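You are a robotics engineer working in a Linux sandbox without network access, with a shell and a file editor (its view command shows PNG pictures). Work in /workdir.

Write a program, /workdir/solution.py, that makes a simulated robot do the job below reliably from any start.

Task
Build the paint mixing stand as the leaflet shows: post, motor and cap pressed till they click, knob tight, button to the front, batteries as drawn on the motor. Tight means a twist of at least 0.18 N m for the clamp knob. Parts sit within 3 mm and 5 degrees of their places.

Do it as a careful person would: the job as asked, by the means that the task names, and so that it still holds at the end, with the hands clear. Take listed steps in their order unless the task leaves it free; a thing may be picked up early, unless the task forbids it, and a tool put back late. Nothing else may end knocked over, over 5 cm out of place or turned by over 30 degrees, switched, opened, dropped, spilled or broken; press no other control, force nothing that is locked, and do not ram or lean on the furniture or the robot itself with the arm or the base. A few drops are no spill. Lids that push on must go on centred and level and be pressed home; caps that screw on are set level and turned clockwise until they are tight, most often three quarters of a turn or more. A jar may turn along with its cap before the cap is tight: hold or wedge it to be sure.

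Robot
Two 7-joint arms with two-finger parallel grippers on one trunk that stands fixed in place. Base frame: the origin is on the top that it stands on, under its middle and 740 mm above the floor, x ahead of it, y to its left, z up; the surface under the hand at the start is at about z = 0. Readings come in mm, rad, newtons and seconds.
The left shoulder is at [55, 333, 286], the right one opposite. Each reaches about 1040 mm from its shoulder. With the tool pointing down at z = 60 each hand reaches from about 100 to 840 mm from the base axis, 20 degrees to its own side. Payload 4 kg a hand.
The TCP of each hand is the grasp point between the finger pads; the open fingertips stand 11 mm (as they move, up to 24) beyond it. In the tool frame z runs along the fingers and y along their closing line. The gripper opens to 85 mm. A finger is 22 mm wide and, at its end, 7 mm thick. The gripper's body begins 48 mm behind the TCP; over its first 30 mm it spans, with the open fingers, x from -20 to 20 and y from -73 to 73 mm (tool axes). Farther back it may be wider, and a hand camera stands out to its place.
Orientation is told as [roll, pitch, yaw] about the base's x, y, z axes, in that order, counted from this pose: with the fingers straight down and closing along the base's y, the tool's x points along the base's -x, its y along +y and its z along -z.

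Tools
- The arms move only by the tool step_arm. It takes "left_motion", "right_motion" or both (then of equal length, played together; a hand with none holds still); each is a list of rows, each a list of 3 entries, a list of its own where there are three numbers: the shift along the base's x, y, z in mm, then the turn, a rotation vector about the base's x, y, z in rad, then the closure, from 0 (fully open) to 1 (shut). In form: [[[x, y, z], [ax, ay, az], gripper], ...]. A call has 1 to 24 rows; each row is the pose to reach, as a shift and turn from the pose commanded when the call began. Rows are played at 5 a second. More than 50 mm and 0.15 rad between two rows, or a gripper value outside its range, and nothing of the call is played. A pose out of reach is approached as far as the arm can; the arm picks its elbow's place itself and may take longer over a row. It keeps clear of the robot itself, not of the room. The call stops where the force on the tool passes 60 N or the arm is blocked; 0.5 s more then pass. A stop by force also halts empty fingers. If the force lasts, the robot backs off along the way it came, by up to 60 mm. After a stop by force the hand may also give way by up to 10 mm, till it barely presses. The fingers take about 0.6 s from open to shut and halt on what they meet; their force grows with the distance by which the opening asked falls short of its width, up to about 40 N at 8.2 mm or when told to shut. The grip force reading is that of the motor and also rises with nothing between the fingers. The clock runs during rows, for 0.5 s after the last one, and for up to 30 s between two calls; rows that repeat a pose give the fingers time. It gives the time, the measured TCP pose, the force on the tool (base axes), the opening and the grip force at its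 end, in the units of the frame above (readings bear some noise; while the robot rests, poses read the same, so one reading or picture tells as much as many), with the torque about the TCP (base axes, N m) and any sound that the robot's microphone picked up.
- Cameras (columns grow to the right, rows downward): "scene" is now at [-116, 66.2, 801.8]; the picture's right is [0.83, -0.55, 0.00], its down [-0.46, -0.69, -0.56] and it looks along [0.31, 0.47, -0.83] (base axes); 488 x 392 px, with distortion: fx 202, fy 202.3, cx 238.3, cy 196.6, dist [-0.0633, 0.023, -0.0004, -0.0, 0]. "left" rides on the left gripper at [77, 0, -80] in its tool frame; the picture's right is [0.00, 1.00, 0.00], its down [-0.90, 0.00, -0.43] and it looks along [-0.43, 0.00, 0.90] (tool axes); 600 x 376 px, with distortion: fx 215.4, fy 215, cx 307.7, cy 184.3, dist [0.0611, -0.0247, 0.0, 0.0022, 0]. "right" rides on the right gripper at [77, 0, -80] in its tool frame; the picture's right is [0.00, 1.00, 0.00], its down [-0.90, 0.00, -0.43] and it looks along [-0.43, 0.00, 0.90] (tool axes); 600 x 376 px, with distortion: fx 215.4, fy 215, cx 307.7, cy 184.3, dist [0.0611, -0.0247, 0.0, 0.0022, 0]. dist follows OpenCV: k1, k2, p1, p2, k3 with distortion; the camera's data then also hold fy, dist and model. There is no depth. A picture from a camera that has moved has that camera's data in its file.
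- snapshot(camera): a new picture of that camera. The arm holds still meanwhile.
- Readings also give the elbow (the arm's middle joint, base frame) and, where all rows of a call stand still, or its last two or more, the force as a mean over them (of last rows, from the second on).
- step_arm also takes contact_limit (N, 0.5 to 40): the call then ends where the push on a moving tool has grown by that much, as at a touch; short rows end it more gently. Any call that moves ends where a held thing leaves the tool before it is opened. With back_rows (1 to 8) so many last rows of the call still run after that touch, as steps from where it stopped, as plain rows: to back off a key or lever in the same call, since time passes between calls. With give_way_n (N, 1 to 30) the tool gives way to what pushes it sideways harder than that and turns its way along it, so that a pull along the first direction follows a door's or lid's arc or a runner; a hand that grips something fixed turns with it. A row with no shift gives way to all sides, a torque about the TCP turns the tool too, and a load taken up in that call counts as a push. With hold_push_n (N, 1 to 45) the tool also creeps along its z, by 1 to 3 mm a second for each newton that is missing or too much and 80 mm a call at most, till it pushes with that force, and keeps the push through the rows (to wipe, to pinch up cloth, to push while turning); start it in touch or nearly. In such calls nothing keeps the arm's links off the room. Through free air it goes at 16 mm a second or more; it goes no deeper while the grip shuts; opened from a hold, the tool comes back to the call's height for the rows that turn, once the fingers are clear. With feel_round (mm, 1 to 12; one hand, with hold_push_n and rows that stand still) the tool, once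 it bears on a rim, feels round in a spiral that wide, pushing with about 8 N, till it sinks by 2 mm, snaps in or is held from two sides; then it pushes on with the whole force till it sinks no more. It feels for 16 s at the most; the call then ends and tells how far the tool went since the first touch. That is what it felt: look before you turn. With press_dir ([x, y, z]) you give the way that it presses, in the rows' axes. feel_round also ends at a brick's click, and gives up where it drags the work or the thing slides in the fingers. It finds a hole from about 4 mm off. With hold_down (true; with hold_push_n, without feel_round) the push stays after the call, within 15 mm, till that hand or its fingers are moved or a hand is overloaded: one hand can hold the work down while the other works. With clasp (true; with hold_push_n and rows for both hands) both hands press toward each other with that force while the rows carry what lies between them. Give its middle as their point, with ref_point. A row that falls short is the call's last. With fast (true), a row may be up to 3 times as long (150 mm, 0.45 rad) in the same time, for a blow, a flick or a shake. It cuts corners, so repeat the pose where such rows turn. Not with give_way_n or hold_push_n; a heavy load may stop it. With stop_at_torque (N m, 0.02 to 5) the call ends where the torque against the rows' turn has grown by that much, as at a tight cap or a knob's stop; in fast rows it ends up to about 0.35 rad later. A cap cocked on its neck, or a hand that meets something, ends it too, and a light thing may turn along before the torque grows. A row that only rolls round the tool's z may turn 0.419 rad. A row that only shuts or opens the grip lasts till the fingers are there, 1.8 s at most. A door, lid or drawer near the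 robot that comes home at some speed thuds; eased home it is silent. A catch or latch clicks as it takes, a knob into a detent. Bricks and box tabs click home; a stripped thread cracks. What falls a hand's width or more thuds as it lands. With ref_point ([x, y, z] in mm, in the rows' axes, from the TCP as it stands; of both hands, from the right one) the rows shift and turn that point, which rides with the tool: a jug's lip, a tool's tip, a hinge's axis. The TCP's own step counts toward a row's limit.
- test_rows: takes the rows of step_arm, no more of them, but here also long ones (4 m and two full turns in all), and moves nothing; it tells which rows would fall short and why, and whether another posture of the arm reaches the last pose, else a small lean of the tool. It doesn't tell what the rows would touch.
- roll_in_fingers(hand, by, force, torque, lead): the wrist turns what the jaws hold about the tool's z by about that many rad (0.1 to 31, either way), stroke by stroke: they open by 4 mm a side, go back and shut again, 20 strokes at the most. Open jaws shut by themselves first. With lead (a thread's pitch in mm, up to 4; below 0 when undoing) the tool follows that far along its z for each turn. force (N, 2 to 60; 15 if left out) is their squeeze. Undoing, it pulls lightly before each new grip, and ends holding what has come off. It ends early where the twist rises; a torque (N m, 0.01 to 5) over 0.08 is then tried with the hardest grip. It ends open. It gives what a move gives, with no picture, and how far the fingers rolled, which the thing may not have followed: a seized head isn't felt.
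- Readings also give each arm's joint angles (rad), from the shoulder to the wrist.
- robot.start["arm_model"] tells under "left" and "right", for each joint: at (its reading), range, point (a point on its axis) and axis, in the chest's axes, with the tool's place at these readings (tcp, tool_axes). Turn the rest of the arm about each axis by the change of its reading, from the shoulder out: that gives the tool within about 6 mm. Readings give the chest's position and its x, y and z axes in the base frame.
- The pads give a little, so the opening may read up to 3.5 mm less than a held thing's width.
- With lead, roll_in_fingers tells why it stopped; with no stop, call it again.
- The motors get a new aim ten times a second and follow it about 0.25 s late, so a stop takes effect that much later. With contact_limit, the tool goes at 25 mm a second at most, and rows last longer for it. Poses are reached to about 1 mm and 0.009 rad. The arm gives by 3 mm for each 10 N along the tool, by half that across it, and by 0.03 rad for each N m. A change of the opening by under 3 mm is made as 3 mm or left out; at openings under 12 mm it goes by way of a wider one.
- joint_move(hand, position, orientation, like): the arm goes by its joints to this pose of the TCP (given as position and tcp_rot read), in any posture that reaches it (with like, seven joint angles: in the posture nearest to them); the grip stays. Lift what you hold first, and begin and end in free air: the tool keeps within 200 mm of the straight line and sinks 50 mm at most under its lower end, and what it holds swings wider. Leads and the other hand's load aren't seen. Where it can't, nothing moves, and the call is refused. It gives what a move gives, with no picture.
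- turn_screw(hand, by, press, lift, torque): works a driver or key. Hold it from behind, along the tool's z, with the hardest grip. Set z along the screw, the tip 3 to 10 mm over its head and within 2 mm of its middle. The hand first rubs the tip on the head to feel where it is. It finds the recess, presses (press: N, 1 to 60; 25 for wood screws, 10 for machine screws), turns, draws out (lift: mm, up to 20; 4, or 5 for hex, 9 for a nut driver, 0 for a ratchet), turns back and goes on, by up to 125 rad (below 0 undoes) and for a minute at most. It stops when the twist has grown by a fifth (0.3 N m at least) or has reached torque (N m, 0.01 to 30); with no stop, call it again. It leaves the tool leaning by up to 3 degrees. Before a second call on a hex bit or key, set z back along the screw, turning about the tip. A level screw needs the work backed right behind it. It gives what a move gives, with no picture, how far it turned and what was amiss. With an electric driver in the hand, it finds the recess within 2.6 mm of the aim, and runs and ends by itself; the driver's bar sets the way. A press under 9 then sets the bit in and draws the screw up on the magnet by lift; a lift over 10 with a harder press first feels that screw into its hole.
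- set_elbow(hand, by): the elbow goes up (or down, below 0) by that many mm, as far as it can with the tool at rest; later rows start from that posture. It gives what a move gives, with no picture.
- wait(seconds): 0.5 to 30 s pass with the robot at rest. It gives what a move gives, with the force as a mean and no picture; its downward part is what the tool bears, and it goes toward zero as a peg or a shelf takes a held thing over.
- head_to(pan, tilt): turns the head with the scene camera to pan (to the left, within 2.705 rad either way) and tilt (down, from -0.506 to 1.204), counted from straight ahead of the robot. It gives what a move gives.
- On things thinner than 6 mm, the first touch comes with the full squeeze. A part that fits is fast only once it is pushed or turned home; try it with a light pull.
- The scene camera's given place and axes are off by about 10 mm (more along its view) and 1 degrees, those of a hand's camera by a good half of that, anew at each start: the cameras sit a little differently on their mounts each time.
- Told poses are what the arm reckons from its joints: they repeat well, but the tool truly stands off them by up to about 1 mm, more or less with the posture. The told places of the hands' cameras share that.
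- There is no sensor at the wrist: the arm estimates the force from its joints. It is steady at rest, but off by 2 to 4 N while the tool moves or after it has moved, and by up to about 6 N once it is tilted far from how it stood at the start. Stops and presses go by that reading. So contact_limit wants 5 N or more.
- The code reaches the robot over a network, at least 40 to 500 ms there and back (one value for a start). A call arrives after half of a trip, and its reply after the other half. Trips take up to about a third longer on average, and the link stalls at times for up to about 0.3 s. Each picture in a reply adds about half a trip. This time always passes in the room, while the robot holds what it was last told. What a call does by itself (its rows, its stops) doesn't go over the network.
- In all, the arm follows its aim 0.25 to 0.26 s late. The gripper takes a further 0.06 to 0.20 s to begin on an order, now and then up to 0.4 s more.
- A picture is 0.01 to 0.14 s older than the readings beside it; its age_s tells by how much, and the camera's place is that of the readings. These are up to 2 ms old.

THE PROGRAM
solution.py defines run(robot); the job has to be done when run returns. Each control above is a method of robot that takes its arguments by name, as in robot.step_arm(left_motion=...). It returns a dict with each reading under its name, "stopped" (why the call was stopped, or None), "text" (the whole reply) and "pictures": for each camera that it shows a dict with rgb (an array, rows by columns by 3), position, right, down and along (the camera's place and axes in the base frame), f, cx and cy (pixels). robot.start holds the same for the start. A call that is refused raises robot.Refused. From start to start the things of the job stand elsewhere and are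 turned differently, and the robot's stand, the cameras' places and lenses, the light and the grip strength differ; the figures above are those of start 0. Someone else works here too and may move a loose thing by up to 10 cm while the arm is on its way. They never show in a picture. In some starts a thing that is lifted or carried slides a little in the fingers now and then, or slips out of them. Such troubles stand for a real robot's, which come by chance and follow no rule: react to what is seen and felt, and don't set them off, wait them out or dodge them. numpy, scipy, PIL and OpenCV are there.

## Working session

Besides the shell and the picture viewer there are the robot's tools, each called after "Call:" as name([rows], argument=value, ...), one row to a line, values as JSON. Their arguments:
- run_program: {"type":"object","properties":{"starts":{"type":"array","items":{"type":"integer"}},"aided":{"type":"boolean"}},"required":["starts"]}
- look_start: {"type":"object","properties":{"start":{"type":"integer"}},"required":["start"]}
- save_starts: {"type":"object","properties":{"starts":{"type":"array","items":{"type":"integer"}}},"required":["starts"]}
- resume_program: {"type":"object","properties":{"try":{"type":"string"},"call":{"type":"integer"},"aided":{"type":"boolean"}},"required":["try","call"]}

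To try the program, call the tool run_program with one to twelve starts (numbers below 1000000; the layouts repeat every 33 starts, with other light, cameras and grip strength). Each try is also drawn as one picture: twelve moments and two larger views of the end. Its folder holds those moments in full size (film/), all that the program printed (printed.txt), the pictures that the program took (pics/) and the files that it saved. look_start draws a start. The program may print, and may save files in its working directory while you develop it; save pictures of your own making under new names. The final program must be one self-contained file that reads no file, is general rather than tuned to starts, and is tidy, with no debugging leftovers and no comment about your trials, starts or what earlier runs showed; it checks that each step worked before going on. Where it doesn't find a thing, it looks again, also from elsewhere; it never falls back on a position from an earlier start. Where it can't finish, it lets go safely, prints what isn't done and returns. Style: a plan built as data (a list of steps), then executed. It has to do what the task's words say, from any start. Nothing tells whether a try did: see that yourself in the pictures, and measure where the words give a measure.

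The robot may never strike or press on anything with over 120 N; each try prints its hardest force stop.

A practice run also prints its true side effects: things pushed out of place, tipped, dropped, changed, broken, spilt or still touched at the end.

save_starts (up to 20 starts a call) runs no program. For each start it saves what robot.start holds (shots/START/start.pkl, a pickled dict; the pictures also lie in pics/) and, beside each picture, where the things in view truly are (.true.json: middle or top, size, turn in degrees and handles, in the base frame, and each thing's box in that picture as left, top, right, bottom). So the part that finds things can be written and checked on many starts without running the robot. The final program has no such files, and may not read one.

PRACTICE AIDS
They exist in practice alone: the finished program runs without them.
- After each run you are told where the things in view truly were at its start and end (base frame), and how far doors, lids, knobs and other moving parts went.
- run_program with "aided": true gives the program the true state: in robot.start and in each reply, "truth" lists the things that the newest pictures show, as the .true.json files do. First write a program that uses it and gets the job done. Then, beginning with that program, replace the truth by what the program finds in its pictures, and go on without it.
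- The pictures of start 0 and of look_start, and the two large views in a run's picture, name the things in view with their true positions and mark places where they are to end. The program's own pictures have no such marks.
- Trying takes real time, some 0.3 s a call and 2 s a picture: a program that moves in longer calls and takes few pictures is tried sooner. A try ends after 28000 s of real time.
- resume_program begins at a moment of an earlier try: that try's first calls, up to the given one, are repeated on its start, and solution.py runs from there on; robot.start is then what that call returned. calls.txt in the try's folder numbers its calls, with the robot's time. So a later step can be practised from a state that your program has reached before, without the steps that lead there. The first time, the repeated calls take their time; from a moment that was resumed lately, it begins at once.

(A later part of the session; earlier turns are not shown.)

```bash
cd /workdir && cat src/h_plan.py src/i_see.py
```

```text
# ----------------------------------------------------------------------------
# Planning: paths, places to look from, grips
# ----------------------------------------------------------------------------

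LEAST_SLACK, LEAST_ROOM = 0.1, 1.5
APPROACHES = ((7.0, False), (7.0, True), (4.0, False), (4.0, True))
STAND_OFF = 75.0
LEVELS, OVERHEAD = (0, 120, 200, 260, 330, 400, 470), 200
ASIDES = ((0, 0), (70, 0), (-70, 0), (0, 70), (0, -70), (60, 60), (60, -60))
PARKING = {'left': (150, 690, 390), 'right': (320, -600, 390)}


@dataclass
class Hold:
    """A pose of the tool at a part, with the opening to come or go with and the pose to come from or go to."""
    tool: np.ndarray
    opening: float
    stand_off: np.ndarray


@dataclass
class Carry:
    """One hand's way with a part, from picking it up to putting it down."""
    hand: Hand
    grip: Grip
    pick: Hold
    place: Hold
    merit: float

    @property
    def goal(self):
        return self.place.tool @ inverse(self.grip.tool)


def raised(T, height):
    return shift(z=height) @ T


def stand_off(tool, upward, distance):
    return raised(tool, distance) if upward else tool @ shift(z=-distance)


def hold_at(tool, width, approach):
    finger_gap, upward = APPROACHES[approach]
    return Hold(tool, width + 2 * finger_gap, stand_off(tool, upward, STAND_OFF))


def height_to_clear(world, kind, T):
    """How far a part at pose T has to rise to be clear of what it stands in or among."""
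    heights = np.arange(30, 181, 10)
    room = kind.cloud.clearance(np.array([raised(T, h) for h in heights]), world.distance, 15)
    return float(heights[np.argmax(room >= min(12, room.max()))])


class Reach:
    """What one hand can do in a world, the other hand being parked or in the posture given."""

    def __init__(self, hand, other, world, posture=None):
        self.hand, self.chain = hand, hand.chain
        self.world = world.among(other.chain.spheres(parked(other) if posture is None else posture))

    def slack(self, tools):
        q, reached = self.chain.postures(tools)
        return q, np.where(reached, self.chain.slack(q), -1.0)

    def room(self, tools, q, opening, load=None, enough=12.0):
        """The least clearance of the gripper, the arm and the load (a kind and its grasp) at each tool pose."""
        least = gripper_cloud(round(min(opening, FULL_OPENING))).clearance(tools, self.world.distance, enough)
        links = self.chain.links(q)
        away = self.world.distance(links[:, 2:].reshape(-1, 3), LINK_RADIUS + enough, TRUNK)
        least = np.minimum(least, away.reshape(len(q), -1).min(1) - LINK_RADIUS)
        hand = HAND_SPHERES[:, :3] @ tools[:, :3, :3].transpose(0, 2, 1) + tools[:, None, :3, 3]
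        own = np.linalg.norm(hand[:, :, None] - links[:, None, :5], axis=-1) - HAND_SPHERES[:, 3:] - LINK_RADIUS
        least = np.minimum(least, own.min((1, 2)) + 10)
        if load:
            least = np.minimum(least, load[0].cloud.clearance(tools @ load[1], self.world.distance, enough))
        return least

    def allows(self, tools, opening, load=None, room=LEAST_ROOM):
        """Whether the hand reaches all these poses with some room to spare."""
        q, slack = self.slack(tools)
        return slack.min() > 0.05 and self.room(tools, q, opening, load).min() > room

    def rise(self, start, level, aside):
        """Poses from start, after a step aside, up to a level as far as the arm can; a stretched arm draws in."""
        step = line(start, shift(*aside) @ start) if any(aside) else start[None]
        tools = np.array([raised(step[-1], h) for h in np.arange(0, max(level - start[2, 3], 0) + 1, 15)])
        wrist = wrist_of(tools) - self.chain.shoulder
        reach = max(np.linalg.norm(wrist[0]), 690)
        allowed = np.sqrt(np.maximum(reach ** 2 - wrist[:, 2] ** 2, 0)) / np.linalg.norm(wrist[:, :2], axis=1)
        tools[:, :2, 3] -= wrist[:, :2] * np.maximum(1 - allowed, 0)[:, None]
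        tools = np.concatenate([step[:-1], tools])
        q, slack = self.slack(tools)
        fine = (slack >= min(slack[0], 0.15) - 0.03) & (np.abs(q - q[0]).max(1) < 2)
        count = max(int(np.cumprod(fine).sum()), 1)
        return tools[:count], q[:count]

    def way_up(self, start, level, opening, load, asides):
        """The rise from start that ends with the most room, or None if each would touch something."""
        best, best_room = None, -np.inf
        for aside in asides:
            tools, q = self.rise(start, level, aside)
            room = self.room(tools, q, opening, load, 25)
            if room.min() >= min(room[0], 6) - 2 and room[-1] > best_room + 3:
                best, best_room = (tools, q), room[-1]
            if best_room > 21:
                break
        return best

    def swings(self, A, B, qa, qb, level):
        """Ways from A to B by turning the joints evenly: straight, or by a high posture halfway."""
        halfway = (qa + qb) / 2
        halfway[1:6] = 0.15, 0, 1.45, 0, 1.54
        for corners in ([qa, qb], [qa, halfway, qb]):
            q = np.concatenate([np.linspace(a, b, 2 + int(np.abs(a - b).max() / 0.05))[k > 0:]
                                for k, (a, b) in enumerate(zip(corners, corners[1:]))])
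            tools = self.chain.forward(q)[0]
            tools[0], tools[-1] = A, B
            if level:
                tools = kept_level(tools)
                q, slack = self.slack(tools)
                if slack[1:-1].min(initial=1) < 0.05 or np.abs(np.diff(q, axis=0)).max() > 1:
                    continue
            yield tools, q

    def path(self, start, goal, opening, load=None, wrist=None, least=11.0):
        """Legs of poses that lead from start to goal clear of everything, or None.

        An empty hand goes over the tops of all loose things where it can, as they may have been moved."""
        lowest = 0 if load or gap(start, goal)[0] < 40 else OVERHEAD
        best, best_room = None, least - 3
        tried = set()
        for asides, level in itertools.product((ASIDES[:1], ASIDES), sorted(LEVELS, key=lambda level: level < lowest)):
            if best_room > 11 and asides is ASIDES:
                break
            ways = [self.way_up(end, level, opening, load, asides) for end in (start, goal)]
            if None in ways:
                continue
            (up, qu), (down, qd) = ways
            if (up.tobytes(), down.tobytes()) in tried:
                continue
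            tried.add((up.tobytes(), down.tobytes()))
            if wrist is not None:
                qu[:, 6] += np.rint((wrist - qu[0, 6]) / (2 * math.pi)) * 2 * math.pi
            for swing, q in self.swings(up[-1], down[-1], qu[-1], qd[-1], load and load[0].level):
                room = self.room(swing, q, opening, load, 25).min()
                if room > best_room + 3:
                    best, best_room = [up, swing, down[::-1]], room
                if best_room > 21:
                    return best
        return best

    def rate(self, kind, T, tools, widths):
        """How good each tool pose is for taking or leaving a part at T, and the best of the APPROACHES to it."""
        lift = height_to_clear(self.world, kind, T)
        merit, approach = np.full(len(tools), -np.inf), np.zeros(len(tools), int)
        slack, q = np.ones(len(tools)), np.zeros((len(tools), 7))

        def reachable(stage, at):
            there, here = self.slack(stage[at])
            return np.where(np.abs(there - q[at]).max(1) < 2, here, -1)

        def narrowed(at, room, stages, opening):
            for stage in stages:
                if len(at):
                    room[at] = np.minimum(room[at], self.room(stage[at], q[at], opening))
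                    at = at[room[at] > LEAST_ROOM]
            return at

        at = np.flatnonzero(tools[:, 2, 2] < 0.1)
        if len(at):
            q[at], slack[at] = self.slack(tools[at])
        for width in np.unique(widths[at]):
            room = np.full(len(tools), 12.0)
            stages = [tools, raised(tools, lift / 2), raised(tools, lift)]
            fine = narrowed(at[(widths[at] == width) & (slack[at] > LEAST_SLACK)], room, stages, width)
            if len(fine):
                slack[fine] = np.minimum(slack[fine], reachable(stages[-1], fine))
            for k, (finger_gap, upward) in enumerate(APPROACHES):
                stages = [stand_off(tools, upward, distance) for distance in (0, 15, 40, STAND_OFF)]
                wide, free = width + 2 * finger_gap, np.minimum(room, finger_gap + 3)
                left = fine[(slack[fine] > LEAST_SLACK) & (merit[fine] < 2.3)]
                if upward:
                    left = left[tools[left, 2, 2] > -0.99]
                    for stage in stages[1:]:
                        left = left[gripper_cloud(round(wide)).clearance(
                            inverse(T) @ stage[left], lambda points, _: distance_to(kind.solids, points), 2) > 1]
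                left = narrowed(left, free, stages, wide)
                if len(left):
                    least = np.minimum(slack[left], reachable(stages[-1], left))
                    value = (4 - 6 / (free[left] + 1) - 0.2 / (np.maximum(least, 0) + 0.05)
                             - 1.6 * np.abs(1 + tools[left, 2, 2]) ** 0.7 - 0.3 * upward)
                    better = (value > merit[left]) & (least > LEAST_SLACK)
                    merit[left[better]], approach[left[better]] = value[better], k
        return merit, approach


def vantages(point, distance):
    """Poses of the tool whose camera has a point in the clear part of its picture."""
    tools = np.array([tool_pose((0, 0, 0), yaw, pitch) for yaw in range(0, 360, 30) for pitch in (-28, -14, 0, 18)])
    cameras = tools @ CAMERA_MOUNT
    sights = unit(cameras[:, :3, 2] - 0.25 * cameras[:, :3, 1])
    tools[:, :3, 3] = point - distance * sights - cameras[:, :3, 3]
    return tools, sights


def kept_level(tools):
    """The same path of the wrist, the tool only turning about the vertical."""
    turned = tools[:, :3, :3] @ tools[0, :3, :3].T
    yaw = np.unwrap(np.arctan2(turned[:, 1, 0] - turned[:, 0, 1], turned[:, 0, 0] + turned[:, 1, 1]))
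    level = np.array([turn(Z, math.degrees(a)) @ tools[0] for a in yaw])
    rest = rotation_between(level[-1], tools[-1])
    level = np.array([nudge(np.r_[0, 0, 0, rest * t]) @ T for t, T in zip(np.linspace(0, 1, len(level)), level)])
    level[:, :3, 3] = wrist_of(tools) + level[:, :3, 2] * WRIST_BEHIND
    return level


def parked(hand):
    """The posture in which a hand waits, its wrist rolled as it is now."""
    q = hand.chain.postures(tool_pose(PARKING[hand.side], 90)[None])[0][0]
    q[6] = np.clip(hand.joints[6], -2.4, 2.4)
    return q


class Stop:
    """A part at rest in a world, and how well each hand and grip could hold it there."""

    def __init__(self, reaches, kind, T, wanted):
        self.reaches, self.kind, self.pose = reaches, kind, T
        self.tools = T @ kind.spins @ np.array([grip.tool for grip in kind.grips])[:, None]
        self.merit = np.full((len(reaches),) + self.tools.shape[:2], -np.inf)
        self.approach = np.zeros(self.merit.shape, int)
        widths = np.array([grip.width for grip in kind.grips])
        for k, (reach, mine) in enumerate(zip(reaches, np.broadcast_to(wanted, self.merit.shape[:2]))):
            if mine.any():
                rated = reach.rate(kind, T, self.tools[mine].reshape(-1, 4, 4), np.repeat(widths[mine], kind.symmetry))
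                self.merit[k, mine], self.approach[k, mine] = (a.reshape(-1, kind.symmetry) for a in rated)
        self.best = self.merit.max(2) - [grip.cost for grip in kind.grips]

    def holds(self, hand, grip, count=2):
        merit = self.merit[hand, grip]
        for spin in np.argsort(-merit)[:min(count, np.isfinite(merit).sum())]:
            yield hold_at(self.tools[grip, spin], self.kind.grips[grip].width, self.approach[hand, grip, spin])

    def lifted(self, hand, hold):
        return raised(hold.tool, height_to_clear(self.reaches[hand].world, self.kind, self.pose))

    def carry_to(self, other):
        """The best carry to the other stop for which there is a path, or None."""
        merits = weaker(self.best, other.best)
        for hand, k in leaders(merits, 3):
            reach, grip = other.reaches[hand], self.kind.grips[k]
            for pick, place in itertools.product(self.holds(hand, k), other.holds(hand, k)):
                if reach.path(self.lifted(hand, pick), other.lifted(hand, place), grip.width, (self.kind, inverse(grip.tool))):
                    return Carry(reach.hand, grip, pick, place, merits[hand, k])
        return None


def weaker(a, b):
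    """The merit of doing two things, one after the other."""
    return 0.8 * np.minimum(a, b) + 0.2 * np.maximum(a, b)


def leaders(merits, count):
    """The indexes of the highest finite merits."""
    return [np.unravel_index(index, merits.shape)
            for index in np.argsort(-merits.ravel())[:min(count, np.isfinite(merits).sum())]]


def reaches_in(hands, world):
    return [Reach(hand, other, world) for hand, other in (hands, hands[::-1])]


def ease_of_taking(hands, world, thing):
    """The merit of the best hold on a thing from which it can be carried off."""
    stop = Stop(reaches_in(hands, world.without(thing)), thing.kind, thing.pose, True)
    for hand, k in leaders(stop.best, 4):
        grip, away = thing.kind.grips[k], tool_pose(PARKING[hands[hand].side], 90)
        for hold in stop.holds(hand, k):
            if stop.reaches[hand].path(stop.lifted(hand, hold), away, grip.width, (thing.kind, inverse(grip.tool)), least=18):
                return stop.best[hand, k]
    return -np.inf


def rests_between(kind, start, target):
    """Groups of rests by way of which a part can be turned from one pose to another, the last group first."""
    def like(T):
        return [rest for rest in kind.rests if ((rest @ kind.spins)[:, 2, :3] @ T[2, :3]).max() > 0.9]

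    cosine = (start @ kind.spins)[:, 2, :3] @ target[2, :3]
    lying = [rest for rest in kind.rests if abs(rest[2, 2]) < 0.5]
    return list(filter(None, [like(target), lying if cosine.max() < -0.5 else [], like(start) if cosine.max() < 0.9 else []]))


def burden(merit):
    """What a carry costs: one for the lift itself, and more the less merit it has."""
    return 1 + 0.4 * np.maximum(3.3 - merit, 0) ** 2


def best_route(source, layers, ends, carries):
    """The cost and the carries of the best route from the source, by layers of stops, to one of the priced ends.

    The last layer comes first. Carries between stops are looked for only as they are needed, and are kept."""
    for _ in range(25 if ends else 0):
        costs, following = dict(ends), {}
        for layer in layers + [[source]]:
            ahead = list(costs)
            best, onward = np.array([stop.best for stop in ahead]), np.array(list(costs.values()))
            for stop in layer:
                total = burden(weaker(stop.best, best).max((1, 2))) + onward
                total[[carries.get((stop, other), True) is None for other in ahead]] = np.inf
                if np.isfinite(total.min()):
                    costs[stop], following[stop] = total.min(), ahead[np.argmin(total)]
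        route, stop = [], source
        while stop in following and all(route):
            way = stop, following[stop]
            if way not in carries:
                carries[way] = stop.carry_to(following[stop])
            route, stop = route + [carries[way]], following[stop]
        if all(route):
            return costs.get(source, np.inf), route
    return np.inf, []


def plan_carries(hands, world, thing, target, later=None, shunned=()):
    """The carries that bring a thing to its target, by way of free spots where it must; [] if there is no way.

    With later, a world to come, they end at a free spot from which one carry will do in that world."""
    kind = thing.kind
    now, then = (reaches_in(hands, each.without(thing)) for each in (world, later or world))
    source = Stop(now, kind, thing.pose, [[(hand, grip) not in shunned for grip in kind.grips] for hand in hands])
    goal = Stop(then, kind, target, [grip.fits for grip in kind.grips])
    least = burden(source.best.max()) + burden(goal.best.max())
    if not np.isfinite(least):
        return []
    spots = world.plus(*(later.things if later else ())).without(thing).free_spots(8)
    groups = [[shift(*spot) @ turn(Z, yaw) @ rest for spot in spots for rest in rests
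               for yaw in range(0, 360 // kind.symmetry if abs(rest[2, 2]) > 0.99 else 360, 30)]
              for rests in rests_between(kind, thing.pose, target)]
    layers, ends, carries = [], {goal: 0.0}, {}
    if later:
        merits = [(T, weaker(Stop(then, kind, T, np.isfinite(goal.best)).best, goal.best).max()) for T in groups.pop(0)]
        ends = {Stop(now, kind, T, True): burden(merit) for T, merit in merits if np.isfinite(merit)}
    cost, route = best_route(source, layers, ends, carries)
    for poses in groups:
        if cost < least + 1.5 * (len(layers) + bool(later)):
            break
        layers.append([Stop(now, kind, T, True) for T in poses])
        cost, route = best_route(source, layers, ends, carries)
    return route
# ----------------------------------------------------------------------------
# Seeing: measuring things whose place is roughly known
# ----------------------------------------------------------------------------

POSTURE_SIGMA = (0.35, 0.35, 0.35, 0.05, 0.05, 0.05)


def on_table(mm, degrees):
    return mm, mm, 0.4, 0.1, 0.1, degrees


def place_of(thing, sigma):
    """A thing's pose as an unknown, with sigma along and about the base's axes."""
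    return Unknown(thing.pose, sigma, inverse(thing.pose) @ shift(*thing.middle))


def screens(view, thing, others):
    """The triangles of those other things that may stand in front of a thing."""
    eye, found = view.camera[:3, 3], [np.zeros((0, 3, 3))]
    sight = thing.middle - eye
    for other in others:
        share = np.clip((other.middle - eye) @ sight / (sight @ sight), 0, 1)
        apart = np.linalg.norm(eye + share * sight - other.middle)
        if other is not thing and apart < other.kind.radius + share * thing.kind.radius:
            found.append(apply(other.pose, other.kind.shape.triangles))
    return np.concatenate(found)


def best_guise(thing, views, things, start, reaches, carrier=np.eye(4)):
    """The pose, seen from the carrier, at which a thing fits best; the share of its edges shown there; their number."""
    fits = []
    for shape in thing.kind.guises:
        place = copy.copy(start)
        sightings = [Sighting(view, shape, (place,), screens(view, thing, things), carrier=carrier) for view in views]
        support = adjust(sightings, reaches)
        fits.append((place.pose, support, sum(sighting.count for sighting in sightings)))
    return max(fits, key=lambda fit: fit[1])


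def measure(thing, views, things, sigma, reaches):
    """The best fit of a thing that rests on the table."""
    T, support, count = best_guise(thing, views, things, place_of(thing, sigma), reaches)
    return flattened(T, thing.pose), support, count


def measure_held(thing, grasp, view, things, sigma, reaches):
    """The best fit of a thing in the fingers: its pose in the tool frame, and the share of its edges shown."""
    return best_guise(thing, [view], things, Unknown(grasp, sigma, inverse(grasp)), reaches, view.tool)[:2]


def measure_stand(base, views, things, sigma, reaches):
    """The poses of the base and of all that is fitted on it, and the share of their edges that the views show."""
    places = {base: (place_of(base, sigma),)}

    def places_of(thing):
        if thing not in places:
            joint = thing.joint
            places[thing] = places_of(joint.parent) + (Unknown(joint.seat, joint.play, shift(*joint.pivot)),)
        return places[thing]

    sightings = []
    for view in views:
        shake = Unknown(np.eye(4), POSTURE_SIGMA)
        sightings += [Sighting(view, thing.kind.shape, places_of(thing), screens(view, thing, things), (shake,))
                      for thing in things if thing.fitted]
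    support = adjust(sightings, reaches)
    footing = flattened(places[base][0].pose, base.pose)
    return {thing: chained(chain[1:], footing) for thing, chain in places.items()}, support


def flattened(T, before):
    """Of a measured pose only the shift along the table and the turn about the vertical, from the pose before."""
    yaw = math.degrees(rotation_between(before, T)[2])
    return pose((*T[:2, 3], before[2, 3]), turn(Z, yaw)[:3, :3] @ before[:3, :3])


def sits(thing, views, things):
    """Whether the views show a fitted thing in its seat."""
    pivot = thing.joint.pivot
    T, support, _ = best_guise(thing, views, things, Unknown(thing.pose, (1.5, 1.5, 2.5, 2, 2, 2), shift(*pivot)), (8, 5, 3, 2))
    off = apply(T, pivot) - apply(thing.pose, pivot)
    return support > 0.36 and math.hypot(*off[:2]) < 3 and abs(off[2]) < 4 and gap(T, thing.pose)[1] < 6.5
```

```bash
cd /workdir && cat src/j_find.py src/k_eyes.py; cat dev/mk.sh dev/aided.py dev/x_drop.py dev/ed.py dev/sum.sh
```

```text
# ----------------------------------------------------------------------------
# Finding things anywhere on the table
# ----------------------------------------------------------------------------

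# Logarithms of brightness, red / green and blue / green, less those of the table: means and spreads.
PAINTS = {
    'table': ((-0.05, 0.0, 0.005), (0.25, 0.025, 0.025)),
    'slate': ((-0.5, -0.05, 0.19), (0.45, 0.055, 0.05)),
    'black': ((-1.0, 0.07, 0.11), (0.3, 0.06, 0.045)),
    'white': ((0.1, 0.135, 0.1), (0.35, 0.04, 0.04)),
    'green': ((-0.25, -0.42, -0.25), (0.25, 0.17, 0.09)),
    'wood': ((-0.25, 0.33, -0.2), (0.3, 0.08, 0.07)),
    'orange': ((-0.4, 0.65, -0.5), (0.3, 0.2, 0.2)),
    'red': ((-0.6, 0.6, 0.03), (0.3, 0.28, 0.06)),
    'teal': ((-0.7, -0.25, 0.02), (0.22, 0.18, 0.04)),
}
TABLE = 0
STRIDE, LAYER = 4.0, 8.0


def tones(view):
    red, green, blue = np.log(view.smooth + 6).transpose(2, 0, 1)
    return np.dstack([(red + green + blue) / 3, red - green, blue - green])


def table_tone(views):
    """The tone that prevails in front of the robot."""
    x, y = np.meshgrid(np.arange(120, 430, 8), np.arange(-200, 380, 8))
    points = np.dstack([x, y, 0 * x]).reshape(-1, 3)
    samples = []
    for view in views:
        uv, seen = view.project(points)
        samples.append(view.sample(tones(view), uv)[seen])
    return np.median(np.concatenate(samples), axis=0)


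def sort_paints(view, table):
    """For each pixel, how likely each of the PAINTS is, from 0 to 255; all 0 where the robot shows."""
    tone = tones(view)
    blocked = view.blocked | view.cover([solid.skin(25)[:, None] + 6 * BALL[::9] for solid in TRUNK[:-1]])
    bare = (np.abs(tone - table) < (0.7, 0.04, 0.04)).all(2) & ~blocked
    tone -= np.median(tone[bare], axis=0) if bare.sum() > 2000 else table
    likely = np.dstack([(1 + (((tone - np.float32(mean)) / np.float32(spread)) ** 2).sum(2) / 6) ** -4.5 / np.prod(spread)
                        for mean, spread in PAINTS.values()]).astype(np.float32)
    view.paints = np.rint(255 * likely / (likely.sum(2, keepdims=True) + 8)).astype(np.uint8)
    view.clear = ~blocked


def paints_at(view, points):
    """The paints that a view shows at points, and how much say it has there."""
    uv, seen = view.project(points)
    u, v = np.rint(uv[seen]).astype(int).T
    sight = view.camera[:3, 3] - points[seen]
    paints, say = np.zeros((len(points), len(PAINTS)), np.float32), np.zeros(len(points), np.float32)
    paints[seen] = view.paints[v, u] / np.float32(255)
    say[seen] = view.clear[v, u] * np.clip(unit(sight)[:, 2] - 0.45, 0, 0.35) / 0.35
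    return paints, say


@functools.lru_cache(maxsize=None)
def spots(kind):
    """Points spread over a kind's faces, with their normals and colours."""
    a, b, c = kind.shape.triangles.transpose(1, 0, 2)
    normals = np.cross(b - a, c - a)
    area = np.cumsum(np.linalg.norm(normals, axis=1))
    face = np.searchsorted(area, (np.arange(500) + 0.5) / 500 * area[-1])
    shares = np.random.default_rng(0).dirichlet(np.ones(3), len(face))
    points = np.einsum('ij,ijk->ik', shares, kind.shape.triangles[face])
    return points, unit(normals[face]), np.array(kind.shape.colours)[face]


def painted(kind, T):
    """The spots of a kind at pose T with the indexes of their paints. Steel mirrors: it is white only face up."""
    points, normals, colours = spots(kind)
    normals = normals @ T[:3, :3].T
    colours = np.where((colours == 'steel') & (normals[:, 2] > 0.7), 'white', colours)
    index = np.array([list(PAINTS).index(colour) if colour in PAINTS else -1 for colour in colours])
    return apply(T, points[index >= 0]), normals[index >= 0], index[index >= 0]


@functools.lru_cache(maxsize=None)
def template(kind, rest):
    """Points with paints and weights: on a resting thing for its paints, round it against them."""
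    T = kind.rests[rest]
    triangles = apply(T, kind.shape.triangles)
    points, normals, paints = painted(kind, T)
    eyes = [2000 * apply(turn(Z, yaw) @ turn(Y, 32), Z) for yaw in range(0, 360, 45)] + [2000 * Z]
    shown = np.mean([np.maximum(normals @ unit(eye), 0) * ~hidden(eye, points, triangles) for eye in eyes], axis=0)
    own = [paint for paint in set(paints) if shown[paints == paint].sum() > 0.1 * shown.sum()]
    around = points + np.random.default_rng(0).normal(0, 9, (8,) + points.shape) * [1, 1, 0]
    around = around[:, np.isin(paints, own) & (shown > 0.1)].reshape(-1, 3)
    around = around[distance_to(kind.solids, apply(inverse(T), around)) > 5][:600]
    covered = np.mean([hidden(eye, around - 500 * unit(eye - around), triangles) for eye in eyes], axis=0)
    around = around[covered <= np.quantile(covered, 0.5)][:90]
    rows = []
    for paint in own:
        mine = np.flatnonzero(paints == paint)
        picked = mine[np.searchsorted(np.cumsum(shown[mine]), (np.arange(50) + 0.5) / 50 * shown[mine].sum())]
        rows += [(*point, paint, 1 / 50 / len(own)) for point in points[picked]]
        rows += [(*point, paint, -0.5 / len(around)) for point in around]
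    return np.array(rows + [(*point, TABLE, 0.3 / len(around)) for point in around])


class Census:
    """The share of each paint that the views show at the points of a grid over the table."""

    def __init__(self, views, low, high):
        self.views, self.low = views, np.asarray(low, float)
        self.grid = np.stack(np.meshgrid(*(np.arange(a, b, STRIDE) for a, b in zip(low, high)), indexing='ij'), -1)
        self.layers = {}

    def layer(self, k):
        if k not in self.layers:
            points = np.c_[self.grid.reshape(-1, 2), np.full(self.grid[..., 0].size, k * LAYER)]
            votes, voters = 0.0, 0.4
            for view in self.views:
                paints, say = paints_at(view, points)
                votes, voters = votes + paints.T * say, voters + say
            self.layers[k] = (votes / voters).reshape((-1,) + self.grid.shape[:2])
        return self.layers[k]

    def fit(self, rows, yaw):
        """How well a template, turned by yaw, fits at each point of the grid."""
        cells = np.rint(apply(turn(Z, yaw), rows[:, :3]) / [STRIDE, STRIDE, LAYER]).astype(int)
        total = np.full(self.grid.shape[:2], -0.3, np.float32)
        for (i, j, k), paint, weight in zip(cells, rows[:, 3].astype(int), rows[:, 4].astype(np.float32)):
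            here, there = ((slice(max(s * i, 0), min(s * i, 0) or None), slice(max(s * j, 0), min(s * j, 0) or None))
                           for s in (-1, 1))
            total[here] += weight * self.layer(k)[paint][there]
        return total

    def guesses(self, kind, taken, count, fallen=False):
        """The likeliest poses of a kind, apart from the things taken."""
        free = np.ones(self.grid.shape[:2], bool)
        for thing in taken:
            outline = apply(thing.pose, thing.kind.skin)
            outline = outline[outline[:, 2] < 30, :2]
            if len(outline):
                free &= cKDTree(outline).query(self.grid, distance_upper_bound=10)[0] > 6
        found = []
        for rest, T in enumerate(kind.rests if fallen else kind.rests[:len(kind.rests) - len(kind.odd_rests)]):
            rows = template(kind, rest)
            span = 360 / kind.symmetry if abs(T[2, 2]) > 0.99 else 360
            yaws = np.arange(0, span, max(min(math.degrees(8 / np.hypot(*rows[:, :2].T).max()), 15), 3))
            best, turned = np.full(free.shape, -1.0), np.zeros(free.shape)
            for yaw in yaws:
                fit = self.fit(rows, yaw)
                turned[fit > best], best = yaw, np.maximum(best, fit)
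            peaks = free & (best == ndimage.maximum_filter(np.where(free, best, -1), 9)) & (best > 0.03)
            peaks = sorted(map(tuple, np.argwhere(peaks)), key=lambda cell: -best[cell])[:count]
            found += [(best[cell], shift(*self.grid[cell]) @ turn(Z, turned[cell]), T) for cell in peaks]
        found = [item for item in found if item[0] > 0.4 * max(fit for fit, _, _ in found)]
        return [place @ turn(Z, flip) @ T for _, place, T in found
                for flip in ((0, 180) if kind.symmetry == 1 or abs(T[2, 2]) < 0.99 else (0,))]


def best_views(views, point, count):
    """The views that see a point from nearest."""
    shown = [view for view in views if paints_at(view, point[None])[1][0] > 0]
    return sorted(shown, key=lambda view: np.linalg.norm(view.camera[:3, 3] - point))[:count]


def agreement(thing, views, things, region=None, paint=None):
    """How much of a thing's faces, or of those in a region, the views show in their own or a given paint, and in all."""
    points, normals, paints = painted(thing.kind, thing.pose)
    wanted = region is None or region.distance(apply(inverse(thing.pose), points)) < 0
    own = apply(thing.pose, thing.kind.shape.triangles)
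    agreed = asked = 0.0
    for view in views:
        eye = view.camera[:3, 3]
        shown, say = paints_at(view, points)
        say *= wanted * np.maximum(np.einsum('ij,ij->i', normals, unit(eye - points)), 0) ** 2
        say[say > 0] *= ~hidden(eye, points[say > 0], np.concatenate([own, screens(view, thing, things)]))
        agreed, asked = agreed + say @ shown[np.arange(len(paints)), paints if paint is None else paint], asked + say.sum()
    return agreed, asked


def likeness(thing, views, things):
    agreed, asked = agreement(thing, views, things)
    return agreed / (asked + 0.5)


def bareness(thing, views, things):
    """The share of a thing's faces in whose place the views show the table."""
    agreed, asked = agreement(thing, views, things, paint=TABLE)
    return agreed / (asked + 4)


def twin_lead(thing, views, things):
    """How much more the views look like a thing's twin than like the thing, from -0.5 to 0.5."""
    if thing.kind.twin is None:
        return 0.0
    others = [other for other in things if other is not thing]
    (own, here), (twin, there) = (agreement(Thing(thing.kind, T), views, others, thing.kind.telltale)
                                  for T in (thing.pose, thing.pose @ thing.kind.twin))
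    return ((twin - 0.45 * there) - (own - 0.45 * here)) / (here + there + 2)


def identify(kind, guesses, views, things):
    """The thing that fits best of all that the guesses lead to, or None if none fits well.

    Of the poses that fit about as well at one place, it has the one that accounts for the most edges."""
    reaches = [reach for reach in (24, 16, 11, 7, 4, 2.5, 2) if reach <= max(kind.radius / 9, 7)]
    scores, edges = {}, {}
    for guess in guesses:
        thing = Thing(kind, guess)
        near = best_views(views, thing.middle, 7)
        if len(near) > 1:
            thing.pose, support, count = measure(thing, near, things, on_table(max(kind.radius / 8, 6), 10), reaches)
            if twin_lead(thing, near, things) > 0:
                thing.pose = thing.pose @ kind.twin
            score = support * math.sqrt(likeness(thing, near, things))
            if score > (0.25 if kind is BASE else 0.42) and not any(overlap(thing, other) for other in things):
                scores[thing], edges[thing] = score, (support - 0.4) * count / len(near)
    leader = max(scores, key=scores.get, default=None)
    return max((thing for thing, score in scores.items()
                if score > 0.8 * scores[leader] and np.linalg.norm(thing.middle - leader.middle) < 10),
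               key=edges.get, default=None)


def overlap(thing, other):
    if other.kind is not thing.kind and (other.fitted or other.kind is HOLDER) and thing.middle[2] > 25:
        return False
    return distance_to(other.kind.solids, apply(inverse(other.pose), thing.middle)) < 0


def find(kinds, views, things, low, high, hints=(), fallen=()):
    """Adds to the things what it finds of the kinds, between two corners or where a hint has one."""
    census = Census(views, np.maximum(low, GRID_LOW), np.minimum(high, GRID_HIGH))
    for kind in kinds:
        guesses = [hint.pose for hint in hints if hint.kind is kind]
        guesses += [other.pose @ seat for other in things if other.kind is HOLDER for seat in IN_HOLDER.get(kind, ())]
        things += filter(None, [identify(kind, guesses + census.guesses(kind, things, 4, kind in fallen), views, things)])


def carve(views, things):
    """The clutter: what, rising from the table, keeps all views from seeing the table behind it."""
    cells = Clutter.cells()
    levels = np.r_[0, np.arange(1.5 * CELL, TALLEST, CELL)]
    points = np.concatenate([np.dstack([cells, np.full(cells.shape[:2], z)])[None] for z in levels])
    asked, through = np.zeros((2, points[..., 0].size))
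    for view in views:
        known = view.cover([apply(thing.pose, solid.skin(30))[:, None] + 2 * BALL[::9]
                            for thing in things for solid in thing.kind.solids])
        table = ndimage.binary_erosion(view.paints[..., TABLE] > 150) & ~known
        uv, seen = view.project(points.reshape(-1, 3))
        u, v = np.rint(uv[seen]).astype(int).T
        asked[seen] += view.clear[v, u] & ~known[v, u]
        through[seen] += view.clear[v, u] & table[v, u]
    empty = (through > 0.2 * asked).reshape(points.shape[:3])
    bare = empty[0].copy()
    standing = np.cumprod(~empty, axis=0).sum(0)
    heights = np.where(standing > 1, (standing + 0.5) * CELL, 0)
    outlines = [apply(thing.pose, thing.kind.skin) for thing in things] + [solid.skin(10) for solid in TRUNK[:5]]
    explained = cKDTree(np.concatenate(outlines)[:, :2]).query(cells, distance_upper_bound=20)[0] < 16
    rows, columns = (np.flatnonzero(ndimage.binary_opening(bare, iterations=2).any(axis)) for axis in (1, 0))
    beyond = np.ones_like(bare)
    beyond[rows[0] + 2:, :columns[-1] - 1] = False
    heights[explained | beyond] = 0
    heights[(heights < 40) & (ndimage.convolve((heights > 0).astype(int), np.ones((3, 3), int)) < 3)] = 0
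    return Clutter(heights, (heights == 0) & ~beyond)
# ----------------------------------------------------------------------------
# The hands' cameras
# ----------------------------------------------------------------------------

MOUNT_SIGMA = (6, 6, 6, 0.7, 0.7, 0.7)


class Eyes:
    def __init__(self, link, hands):
        self.link, self.hands = link, hands
        self.mounts = {hand.side: np.eye(4) for hand in hands}
        self.margin, self.tables = 8.0, {}

    def snap(self, hand):
        picture = self.link.call('snapshot', camera=hand.side)['pictures'][hand.side]
        spheres = np.concatenate([each.chain.spheres(each.joints, each is not hand) for each in self.hands])
        return self.develop(View(picture, hand.side, hand.tool, hand.opening, spheres))

    def develop(self, view):
        view.mount(self.mounts[view.side], self.margin)
        if view.side in self.tables:
            sort_paints(view, self.tables[view.side])
        return view

    def learn_table(self, views):
        """Learns the colour in which each camera shows the table."""
        for side in {view.side for view in views}:
            self.tables[side] = table_tone([view for view in views if view.side == side])
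        for view in views:
            self.develop(view)

    def calibrate(self, views, things):
        """Finds how the cameras sit on their mounts, together with the places of the things."""
        errors = {side: Unknown(np.eye(4), MOUNT_SIGMA) for side in self.mounts}
        places = {thing: place_of(thing, on_table(5, 4)) for thing in things}
        sightings = []
        for view in views:
            shake = Unknown(np.eye(4), POSTURE_SIGMA)
            sightings += [Sighting(view, thing.kind.shape, (place,), screens(view, thing, things), (errors[view.side], shake))
                          for thing, place in places.items() if view.project(thing.middle)[1]]
        adjust(sightings, (12, 8, 5, 3, 2, 2))
        for thing, place in places.items():
            thing.pose = flattened(place.pose, thing.pose)
        self.mounts, self.margin = {side: self.mounts[side] @ errors[side].pose for side in errors}, 1.5
        for view in views:
            self.develop(view)
#!/bin/bash
# mk.sh "python settings" [extra file] [checkpoint]
cd /workdir; (for f in src/[a-y]_*.py; do cat $f; echo; echo; done; echo "RESUME=None;LAST=99"; echo "$1"; cat dev/truth.py dev/aided.py $2
[ -n "$3" ] && python -c "import zlib,base64;print('RESUME=',base64.b64encode(zlib.compress(open('$3','rb').read())))") > solution.py; true
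import pickle, os, traceback, sys, time, zlib, base64
np.set_printoptions(suppress=True,linewidth=200,precision=1)
LOG=open('log.txt','w')
_print=print
def log(*a): _print(*a,file=LOG,flush=True)
def print(*a): _print(*a); log('PRINT',*a)
_call=Link.call
def call(self,control,**a):
    self.n=getattr(self,'n',0)+1
    try: r=_call(self,control,**a)
    except Setback as e: log('REFUSED',e); raise
    side=a.get('hand') or a.get('camera') or ('left' if 'left_motion' in a else 'right')
    opt={k:v for k,v in a.items() if 'motion' not in k and k not in('hand','camera','press_dir','position','orientation','like')}
    rows=a.get(side+'_motion')
    extra=[t[:(24 if 'force on the tool changed' in t else 260)] for t in r['text'].split('\n') if t and not t.startswith(('time','left_','right_','chest','head','truth')) and 'joints allow' not in t]
    if control!='snapshot':
        l=self.readings
        log(f"#{self.n} t{l['time']:.0f} {control[:5]} {side[0]} {len(rows) if rows else ''} {opt or ''}",np.array(l[side+'_position']),np.round(np.degrees(l[side+'_tcp_rot']),1),'F',np.array(l[side+'_ft_force']),'w',l[side+'_width'],l[side+'_finger_force'],*extra)
    return r
Link.call=call
SHOTS=open('shots.bin','wb');NSHOT=[0]
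_snap=Eyes.snap
def snap(s,hand):
    v=_snap(s,hand);r=s.link.readings;d=dict(r['pictures'][hand.side]);d['hand']=hand.side
    d['tag']=f"{s.link.n} {sys._getframe(1).f_code.co_name}"; d['tools']={h.side:h.tool for h in s.hands}; d['widths']={h.side:h.opening for h in s.hands}; d['joints']={h.side:h.joints for h in s.hands}
    d['truth']=v.truth=r.get('truth'); d['load']=hand.load and (hand.load.thing.kind.name,hand.load.grasp,hand.load.expected);d['mounts']=dict(s.mounts);d['tables']=dict(s.tables)
    d['things']=[(t.kind.name,t.pose.copy(),t.fitted) for t in JOB.world.things];v.n=NSHOT[0];NSHOT[0]+=1
    d['rgb']=cv2.imencode('.png',d['rgb'])[1]
    pickle.dump(d,SHOTS);SHOTS.flush(); return v
Eyes.snap=snap
def true_of(view,thing):
    c=[t for t in view.truth or [] if NAMES.get(t['name']) is thing.kind]
    if not c: return ''
    t=min(c,key=lambda t:np.linalg.norm(t['centre']-thing.middle));return f"TRUE {t['centre']} {t['yaw']} {t['tilt']} {t['foot_top_z'][0]}"
REC=[]
def recorded(f,pick):
    def g(*a,**k):
        r=f(*a,**k);REC.append(pick(r));return r
    return g
measure=recorded(measure,lambda r:f'{r[1]:.2f}/{r[2]:.0f}');measure_held=recorded(measure_held,lambda r:f'{r[1]:.2f}');measure_stand=recorded(measure_stand,lambda r:f'{r[1]:.2f}')
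def wrap(cls,name,after):
    f=getattr(cls,name)
    def g(s,*a,**k):
        r=None;n=len(REC)
        try:
            r=f(s,*a,**k);return r
        finally:
            try: after(s,r,[x for x in REC[n:] if x],*a,**k)
            except Exception as e: log('LOGERR',name,repr(e))
    setattr(cls,name,g)
def desc(t): return f"{t.kind.name} {t.middle} y{heading(t.pose):.1f} l{lean(t.pose):.1f}"
wrap(Bench,'confirm',lambda s,r,rec,t,v:log(f'  [{v.n}] SEE',desc(t),*rec,true_of(v,t)))
def _held(s,v,rec,h):
    L=h.load;d=L.grasp@L.carry.grip.tool
    log(f'  [{NSHOT[0]-1}] HELD',desc(L.thing),*rec,'slid',d[:3,3],np.degrees(Rotation.from_matrix(d[:3,:3]).as_rotvec()),true_of(v,L.thing) if v else '')
wrap(Bench,'weigh_up',_held)
def _world(s,*a,**k): log('WORLD',*[desc(t)+' |' for t in s.world.things],'cpu',int(time.process_time()))
wrap(Bench,'survey',lambda s,*a:(_world(s),log('MOUNTS',*[np.r_[T[:3,3],np.degrees(Rotation.from_matrix(T[:3,:3]).as_rotvec())] for T in s.eyes.mounts.values()])));wrap(Bench,'search',_world)
for nm in('enter','hold_on'):
    wrap(Fitting,nm,lambda s,r,rec,nm=nm:log(f'  {nm} {s.step.name} proud {s.proud:.1f} off',(s.hand.tool@s.load.grasp)[:2,3]-s.goal[:2,3]))
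_bare=bareness
def bareness(t,views,things):
    b=_bare(t,views,things)
    if b>0.2: log(f'  [{views[-1].n}] BARE {t.kind.name} {b:.2f}')
    return b
_bg=best_guise
def best_guise(thing,views,*a,**k):
    r=_bg(thing,views,*a,**k)
    if sys._getframe(1).f_code.co_name=='sits':
        pv=thing.joint.pivot;log(f'  [{views[-1].n}] SITS {thing.kind.name} {r[1]:.2f}/{r[2]:.0f}',apply(r[0],pv)-apply(thing.pose,pv),np.degrees(rotation_between(thing.pose,r[0])),true_of(views[-1],thing))
    return r
def _stand(s,r,rec,views):
    out=[]
    for t in s.world.things:
        c=[x for v in views for x in v.truth or [] if NAMES.get(x['name']) is t.kind]
        if t.fitted and t.kind in (BASE,POST,ARM,MOTOR):
            if c: out+=[t.kind.name,np.r_[t.middle[:2]-c[-1]['centre'][:2],(heading(t.pose)-c[-1]['yaw']+45)%90-45],f"l{lean(t.pose):.1f}/{c[-1]['tilt']}"]
            else: out+=[t.kind.name,t.middle[:2],f'y{heading(t.pose):.1f} l{lean(t.pose):.1f}']
    log(f'  [{views[-1].n}] STAND',len(views),*rec,*out)
wrap(Bench,'confirm_stand',_stand)
_plan=plan_carries
def plan_carries(hands,world,thing,target,later=None,shunned=()):
    t0=time.process_time();c=_plan(hands,world,thing,target,later,shunned)
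    log('PLAN',thing.kind.name,'early' if later else '',*[f"{x.hand.side[0]}{180-lean(x.pick.tool):.0f}/{180-lean(x.place.tool):.0f}:{x.merit:.1f}" for x in c],'%.0fs'%(time.process_time()-t0));return c
wrap(Job,'read_label',lambda s,r,rec,st:log('LABEL',{k:int(v[2,2]) for k,v in s.ways_up.items()}))
KINDS={k.name:k for k in [*NAMES.values(),LEAFLET]}
_perform=Job.perform
def perform(job,step):
    if step.name in job.built: return True
    if PLAN.index(step)>=LAST if False else [s.name for s in PLAN].index(step.name)>=LAST: return False
    st=dict(n=job.link.n,things=[(t.kind.name,t.pose,t.fitted) for t in job.world.things],built={k:job.world.things.index(t) for k,t in job.built.items()},clutter=(job.world.clutter.heights,job.world.clutter.bare),asked=[h.asked for h in job.hands],model=job.link.readings['arm_model'],mounts=job.eyes.mounts,tables=job.eyes.tables,ways=job.ways_up)
    pickle.dump(st,open(f"ck_{step.name.replace(' ','_')}.pkl",'wb')); log('CHECKPOINT',step.name,job.link.n,'cpu',int(time.process_time()))
    return _perform(job,step)
Job.perform=perform
_init=Job.__init__
def init(job,robot):
    global JOB
    JOB=job
    if RESUME:
        st=pickle.loads(zlib.decompress(base64.b64decode(RESUME))); robot.start['arm_model']=st['model']
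    _init(job,robot)
    if RESUME:
        job.link.n=st['n']; job.world=World([Thing(KINDS[k],T,f) for k,T,f in st['things']],Clutter(*st['clutter']))
        job.built={k:job.world.things[i] for k,i in st['built'].items()}
        for sp in PLAN:
            if sp.name in job.built:
                w=st['ways'].get(sp.name,UPRIGHT);job.built[sp.name].joint=Joint(job.built[sp.parent],sp.seat@w,apply(inverse(w),sp.pivot),sp.play)
        for h,a in zip(job.hands,st['asked']): h.asked=a
        job.eyes.mounts,job.eyes.tables,job.eyes.margin,job.ways_up=st['mounts'],st['tables'],1.5,st['ways'];job.survey=lambda:None
Job.__init__=init
_run=run
def run(robot):
    try: _run(robot)
    except Exception: traceback.print_exc(file=sys.stdout)
    log('END cpu',int(time.process_time()),'rss',__import__('resource').getrusage(0).ru_maxrss//1024)
import random
_play=Hand.play
def play(s,poses,**o):
    L=s.load
    if L and not o and DROPS.get(L.thing.kind.name,0)>0 and len(poses)>=5 and s.holding and poses[0] is not poses[1]:
        DROPS[L.thing.kind.name]-=1;k=min(RNG.randint(*DROP_ROWS),len(poses));asked=s.asked
        rows=[[(T[:3,3]-s.aim[:3,3]).tolist(),rotation_between(s.aim,T).tolist(),1-(asked if i<k-2 else L.carry.grip.width+8)/85] for i,T in enumerate(poses[:k])]
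        s.link.call('step_arm',**{f'{s.side}_motion':rows});s.aim=s.tool;s.stay();log('PRINT INJECTED',L.thing.kind.name,s.tool[:3,3])
        return 'dropped'
    return _play(s,poses,**o)
Hand.play=play
_init2=Job.__init__
def init2(job,robot):
    global RNG
    RNG=random.Random(int(robot.start['left_position'][0]*10+robot.start['left_position'][1]*10)+SEED);_init2(job,robot)
Job.__init__=init2
_review=Bench.review
def review(s,views,sought,hints):
    _review(s,views,sought,hints)
    c={(tuple(t['centre']),t['yaw'],t['tilt']) for v in views for t in v.truth or [] if NAMES.get(t['name']) is sought.kind}
    log(f'PRINT FOUND [{views[0].n}..]',*[desc(t) for t in s.world.things if t.kind is sought.kind and not t.fitted],'TRUE',*c)
Bench.review=review
def sub(path, old, new, count=1):
    path=__import__('glob').glob('/workdir/src/'+path+'_*.py')[0] if len(path)==1 else path
    s=open(path).read()
    assert s.count(old)>=1, (path, old[:70])
    assert count!=1 or s.count(old)==1, (path, 'many', old[:70])
    open(path,'w').write(s.replace(old,new))
def between(path, start, end, new):
    path=__import__('glob').glob('/workdir/src/'+path+'_*.py')[0] if len(path)==1 else path
    s=open(path).read()
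    assert s.count(start)==1,(path,start,s.count(start))
    i=s.index(start);j=s.index(end,i+1) if end else len(s)
    open(path,'w').write(s[:i]+new+s[j:])
#!/bin/bash
# sum.sh NNN : short summary of a run
for d in $(ls -d /workdir/runs/$1_start* | sort -V); do echo "== $(basename $d) $(grep -h '^#' $d/log.txt | tail -1 | cut -d' ' -f1,2) $(tail -1 $d/log.txt | cut -c1-40)"; grep -h "^PRINT\|REFUSED\|LOGERR" $d/log.txt | cut -c7-130 | uniq -c | sed 's/^ *//' | head -${2:-12}; grep -A30 Traceback $d/printed.txt | tail -4; done
```

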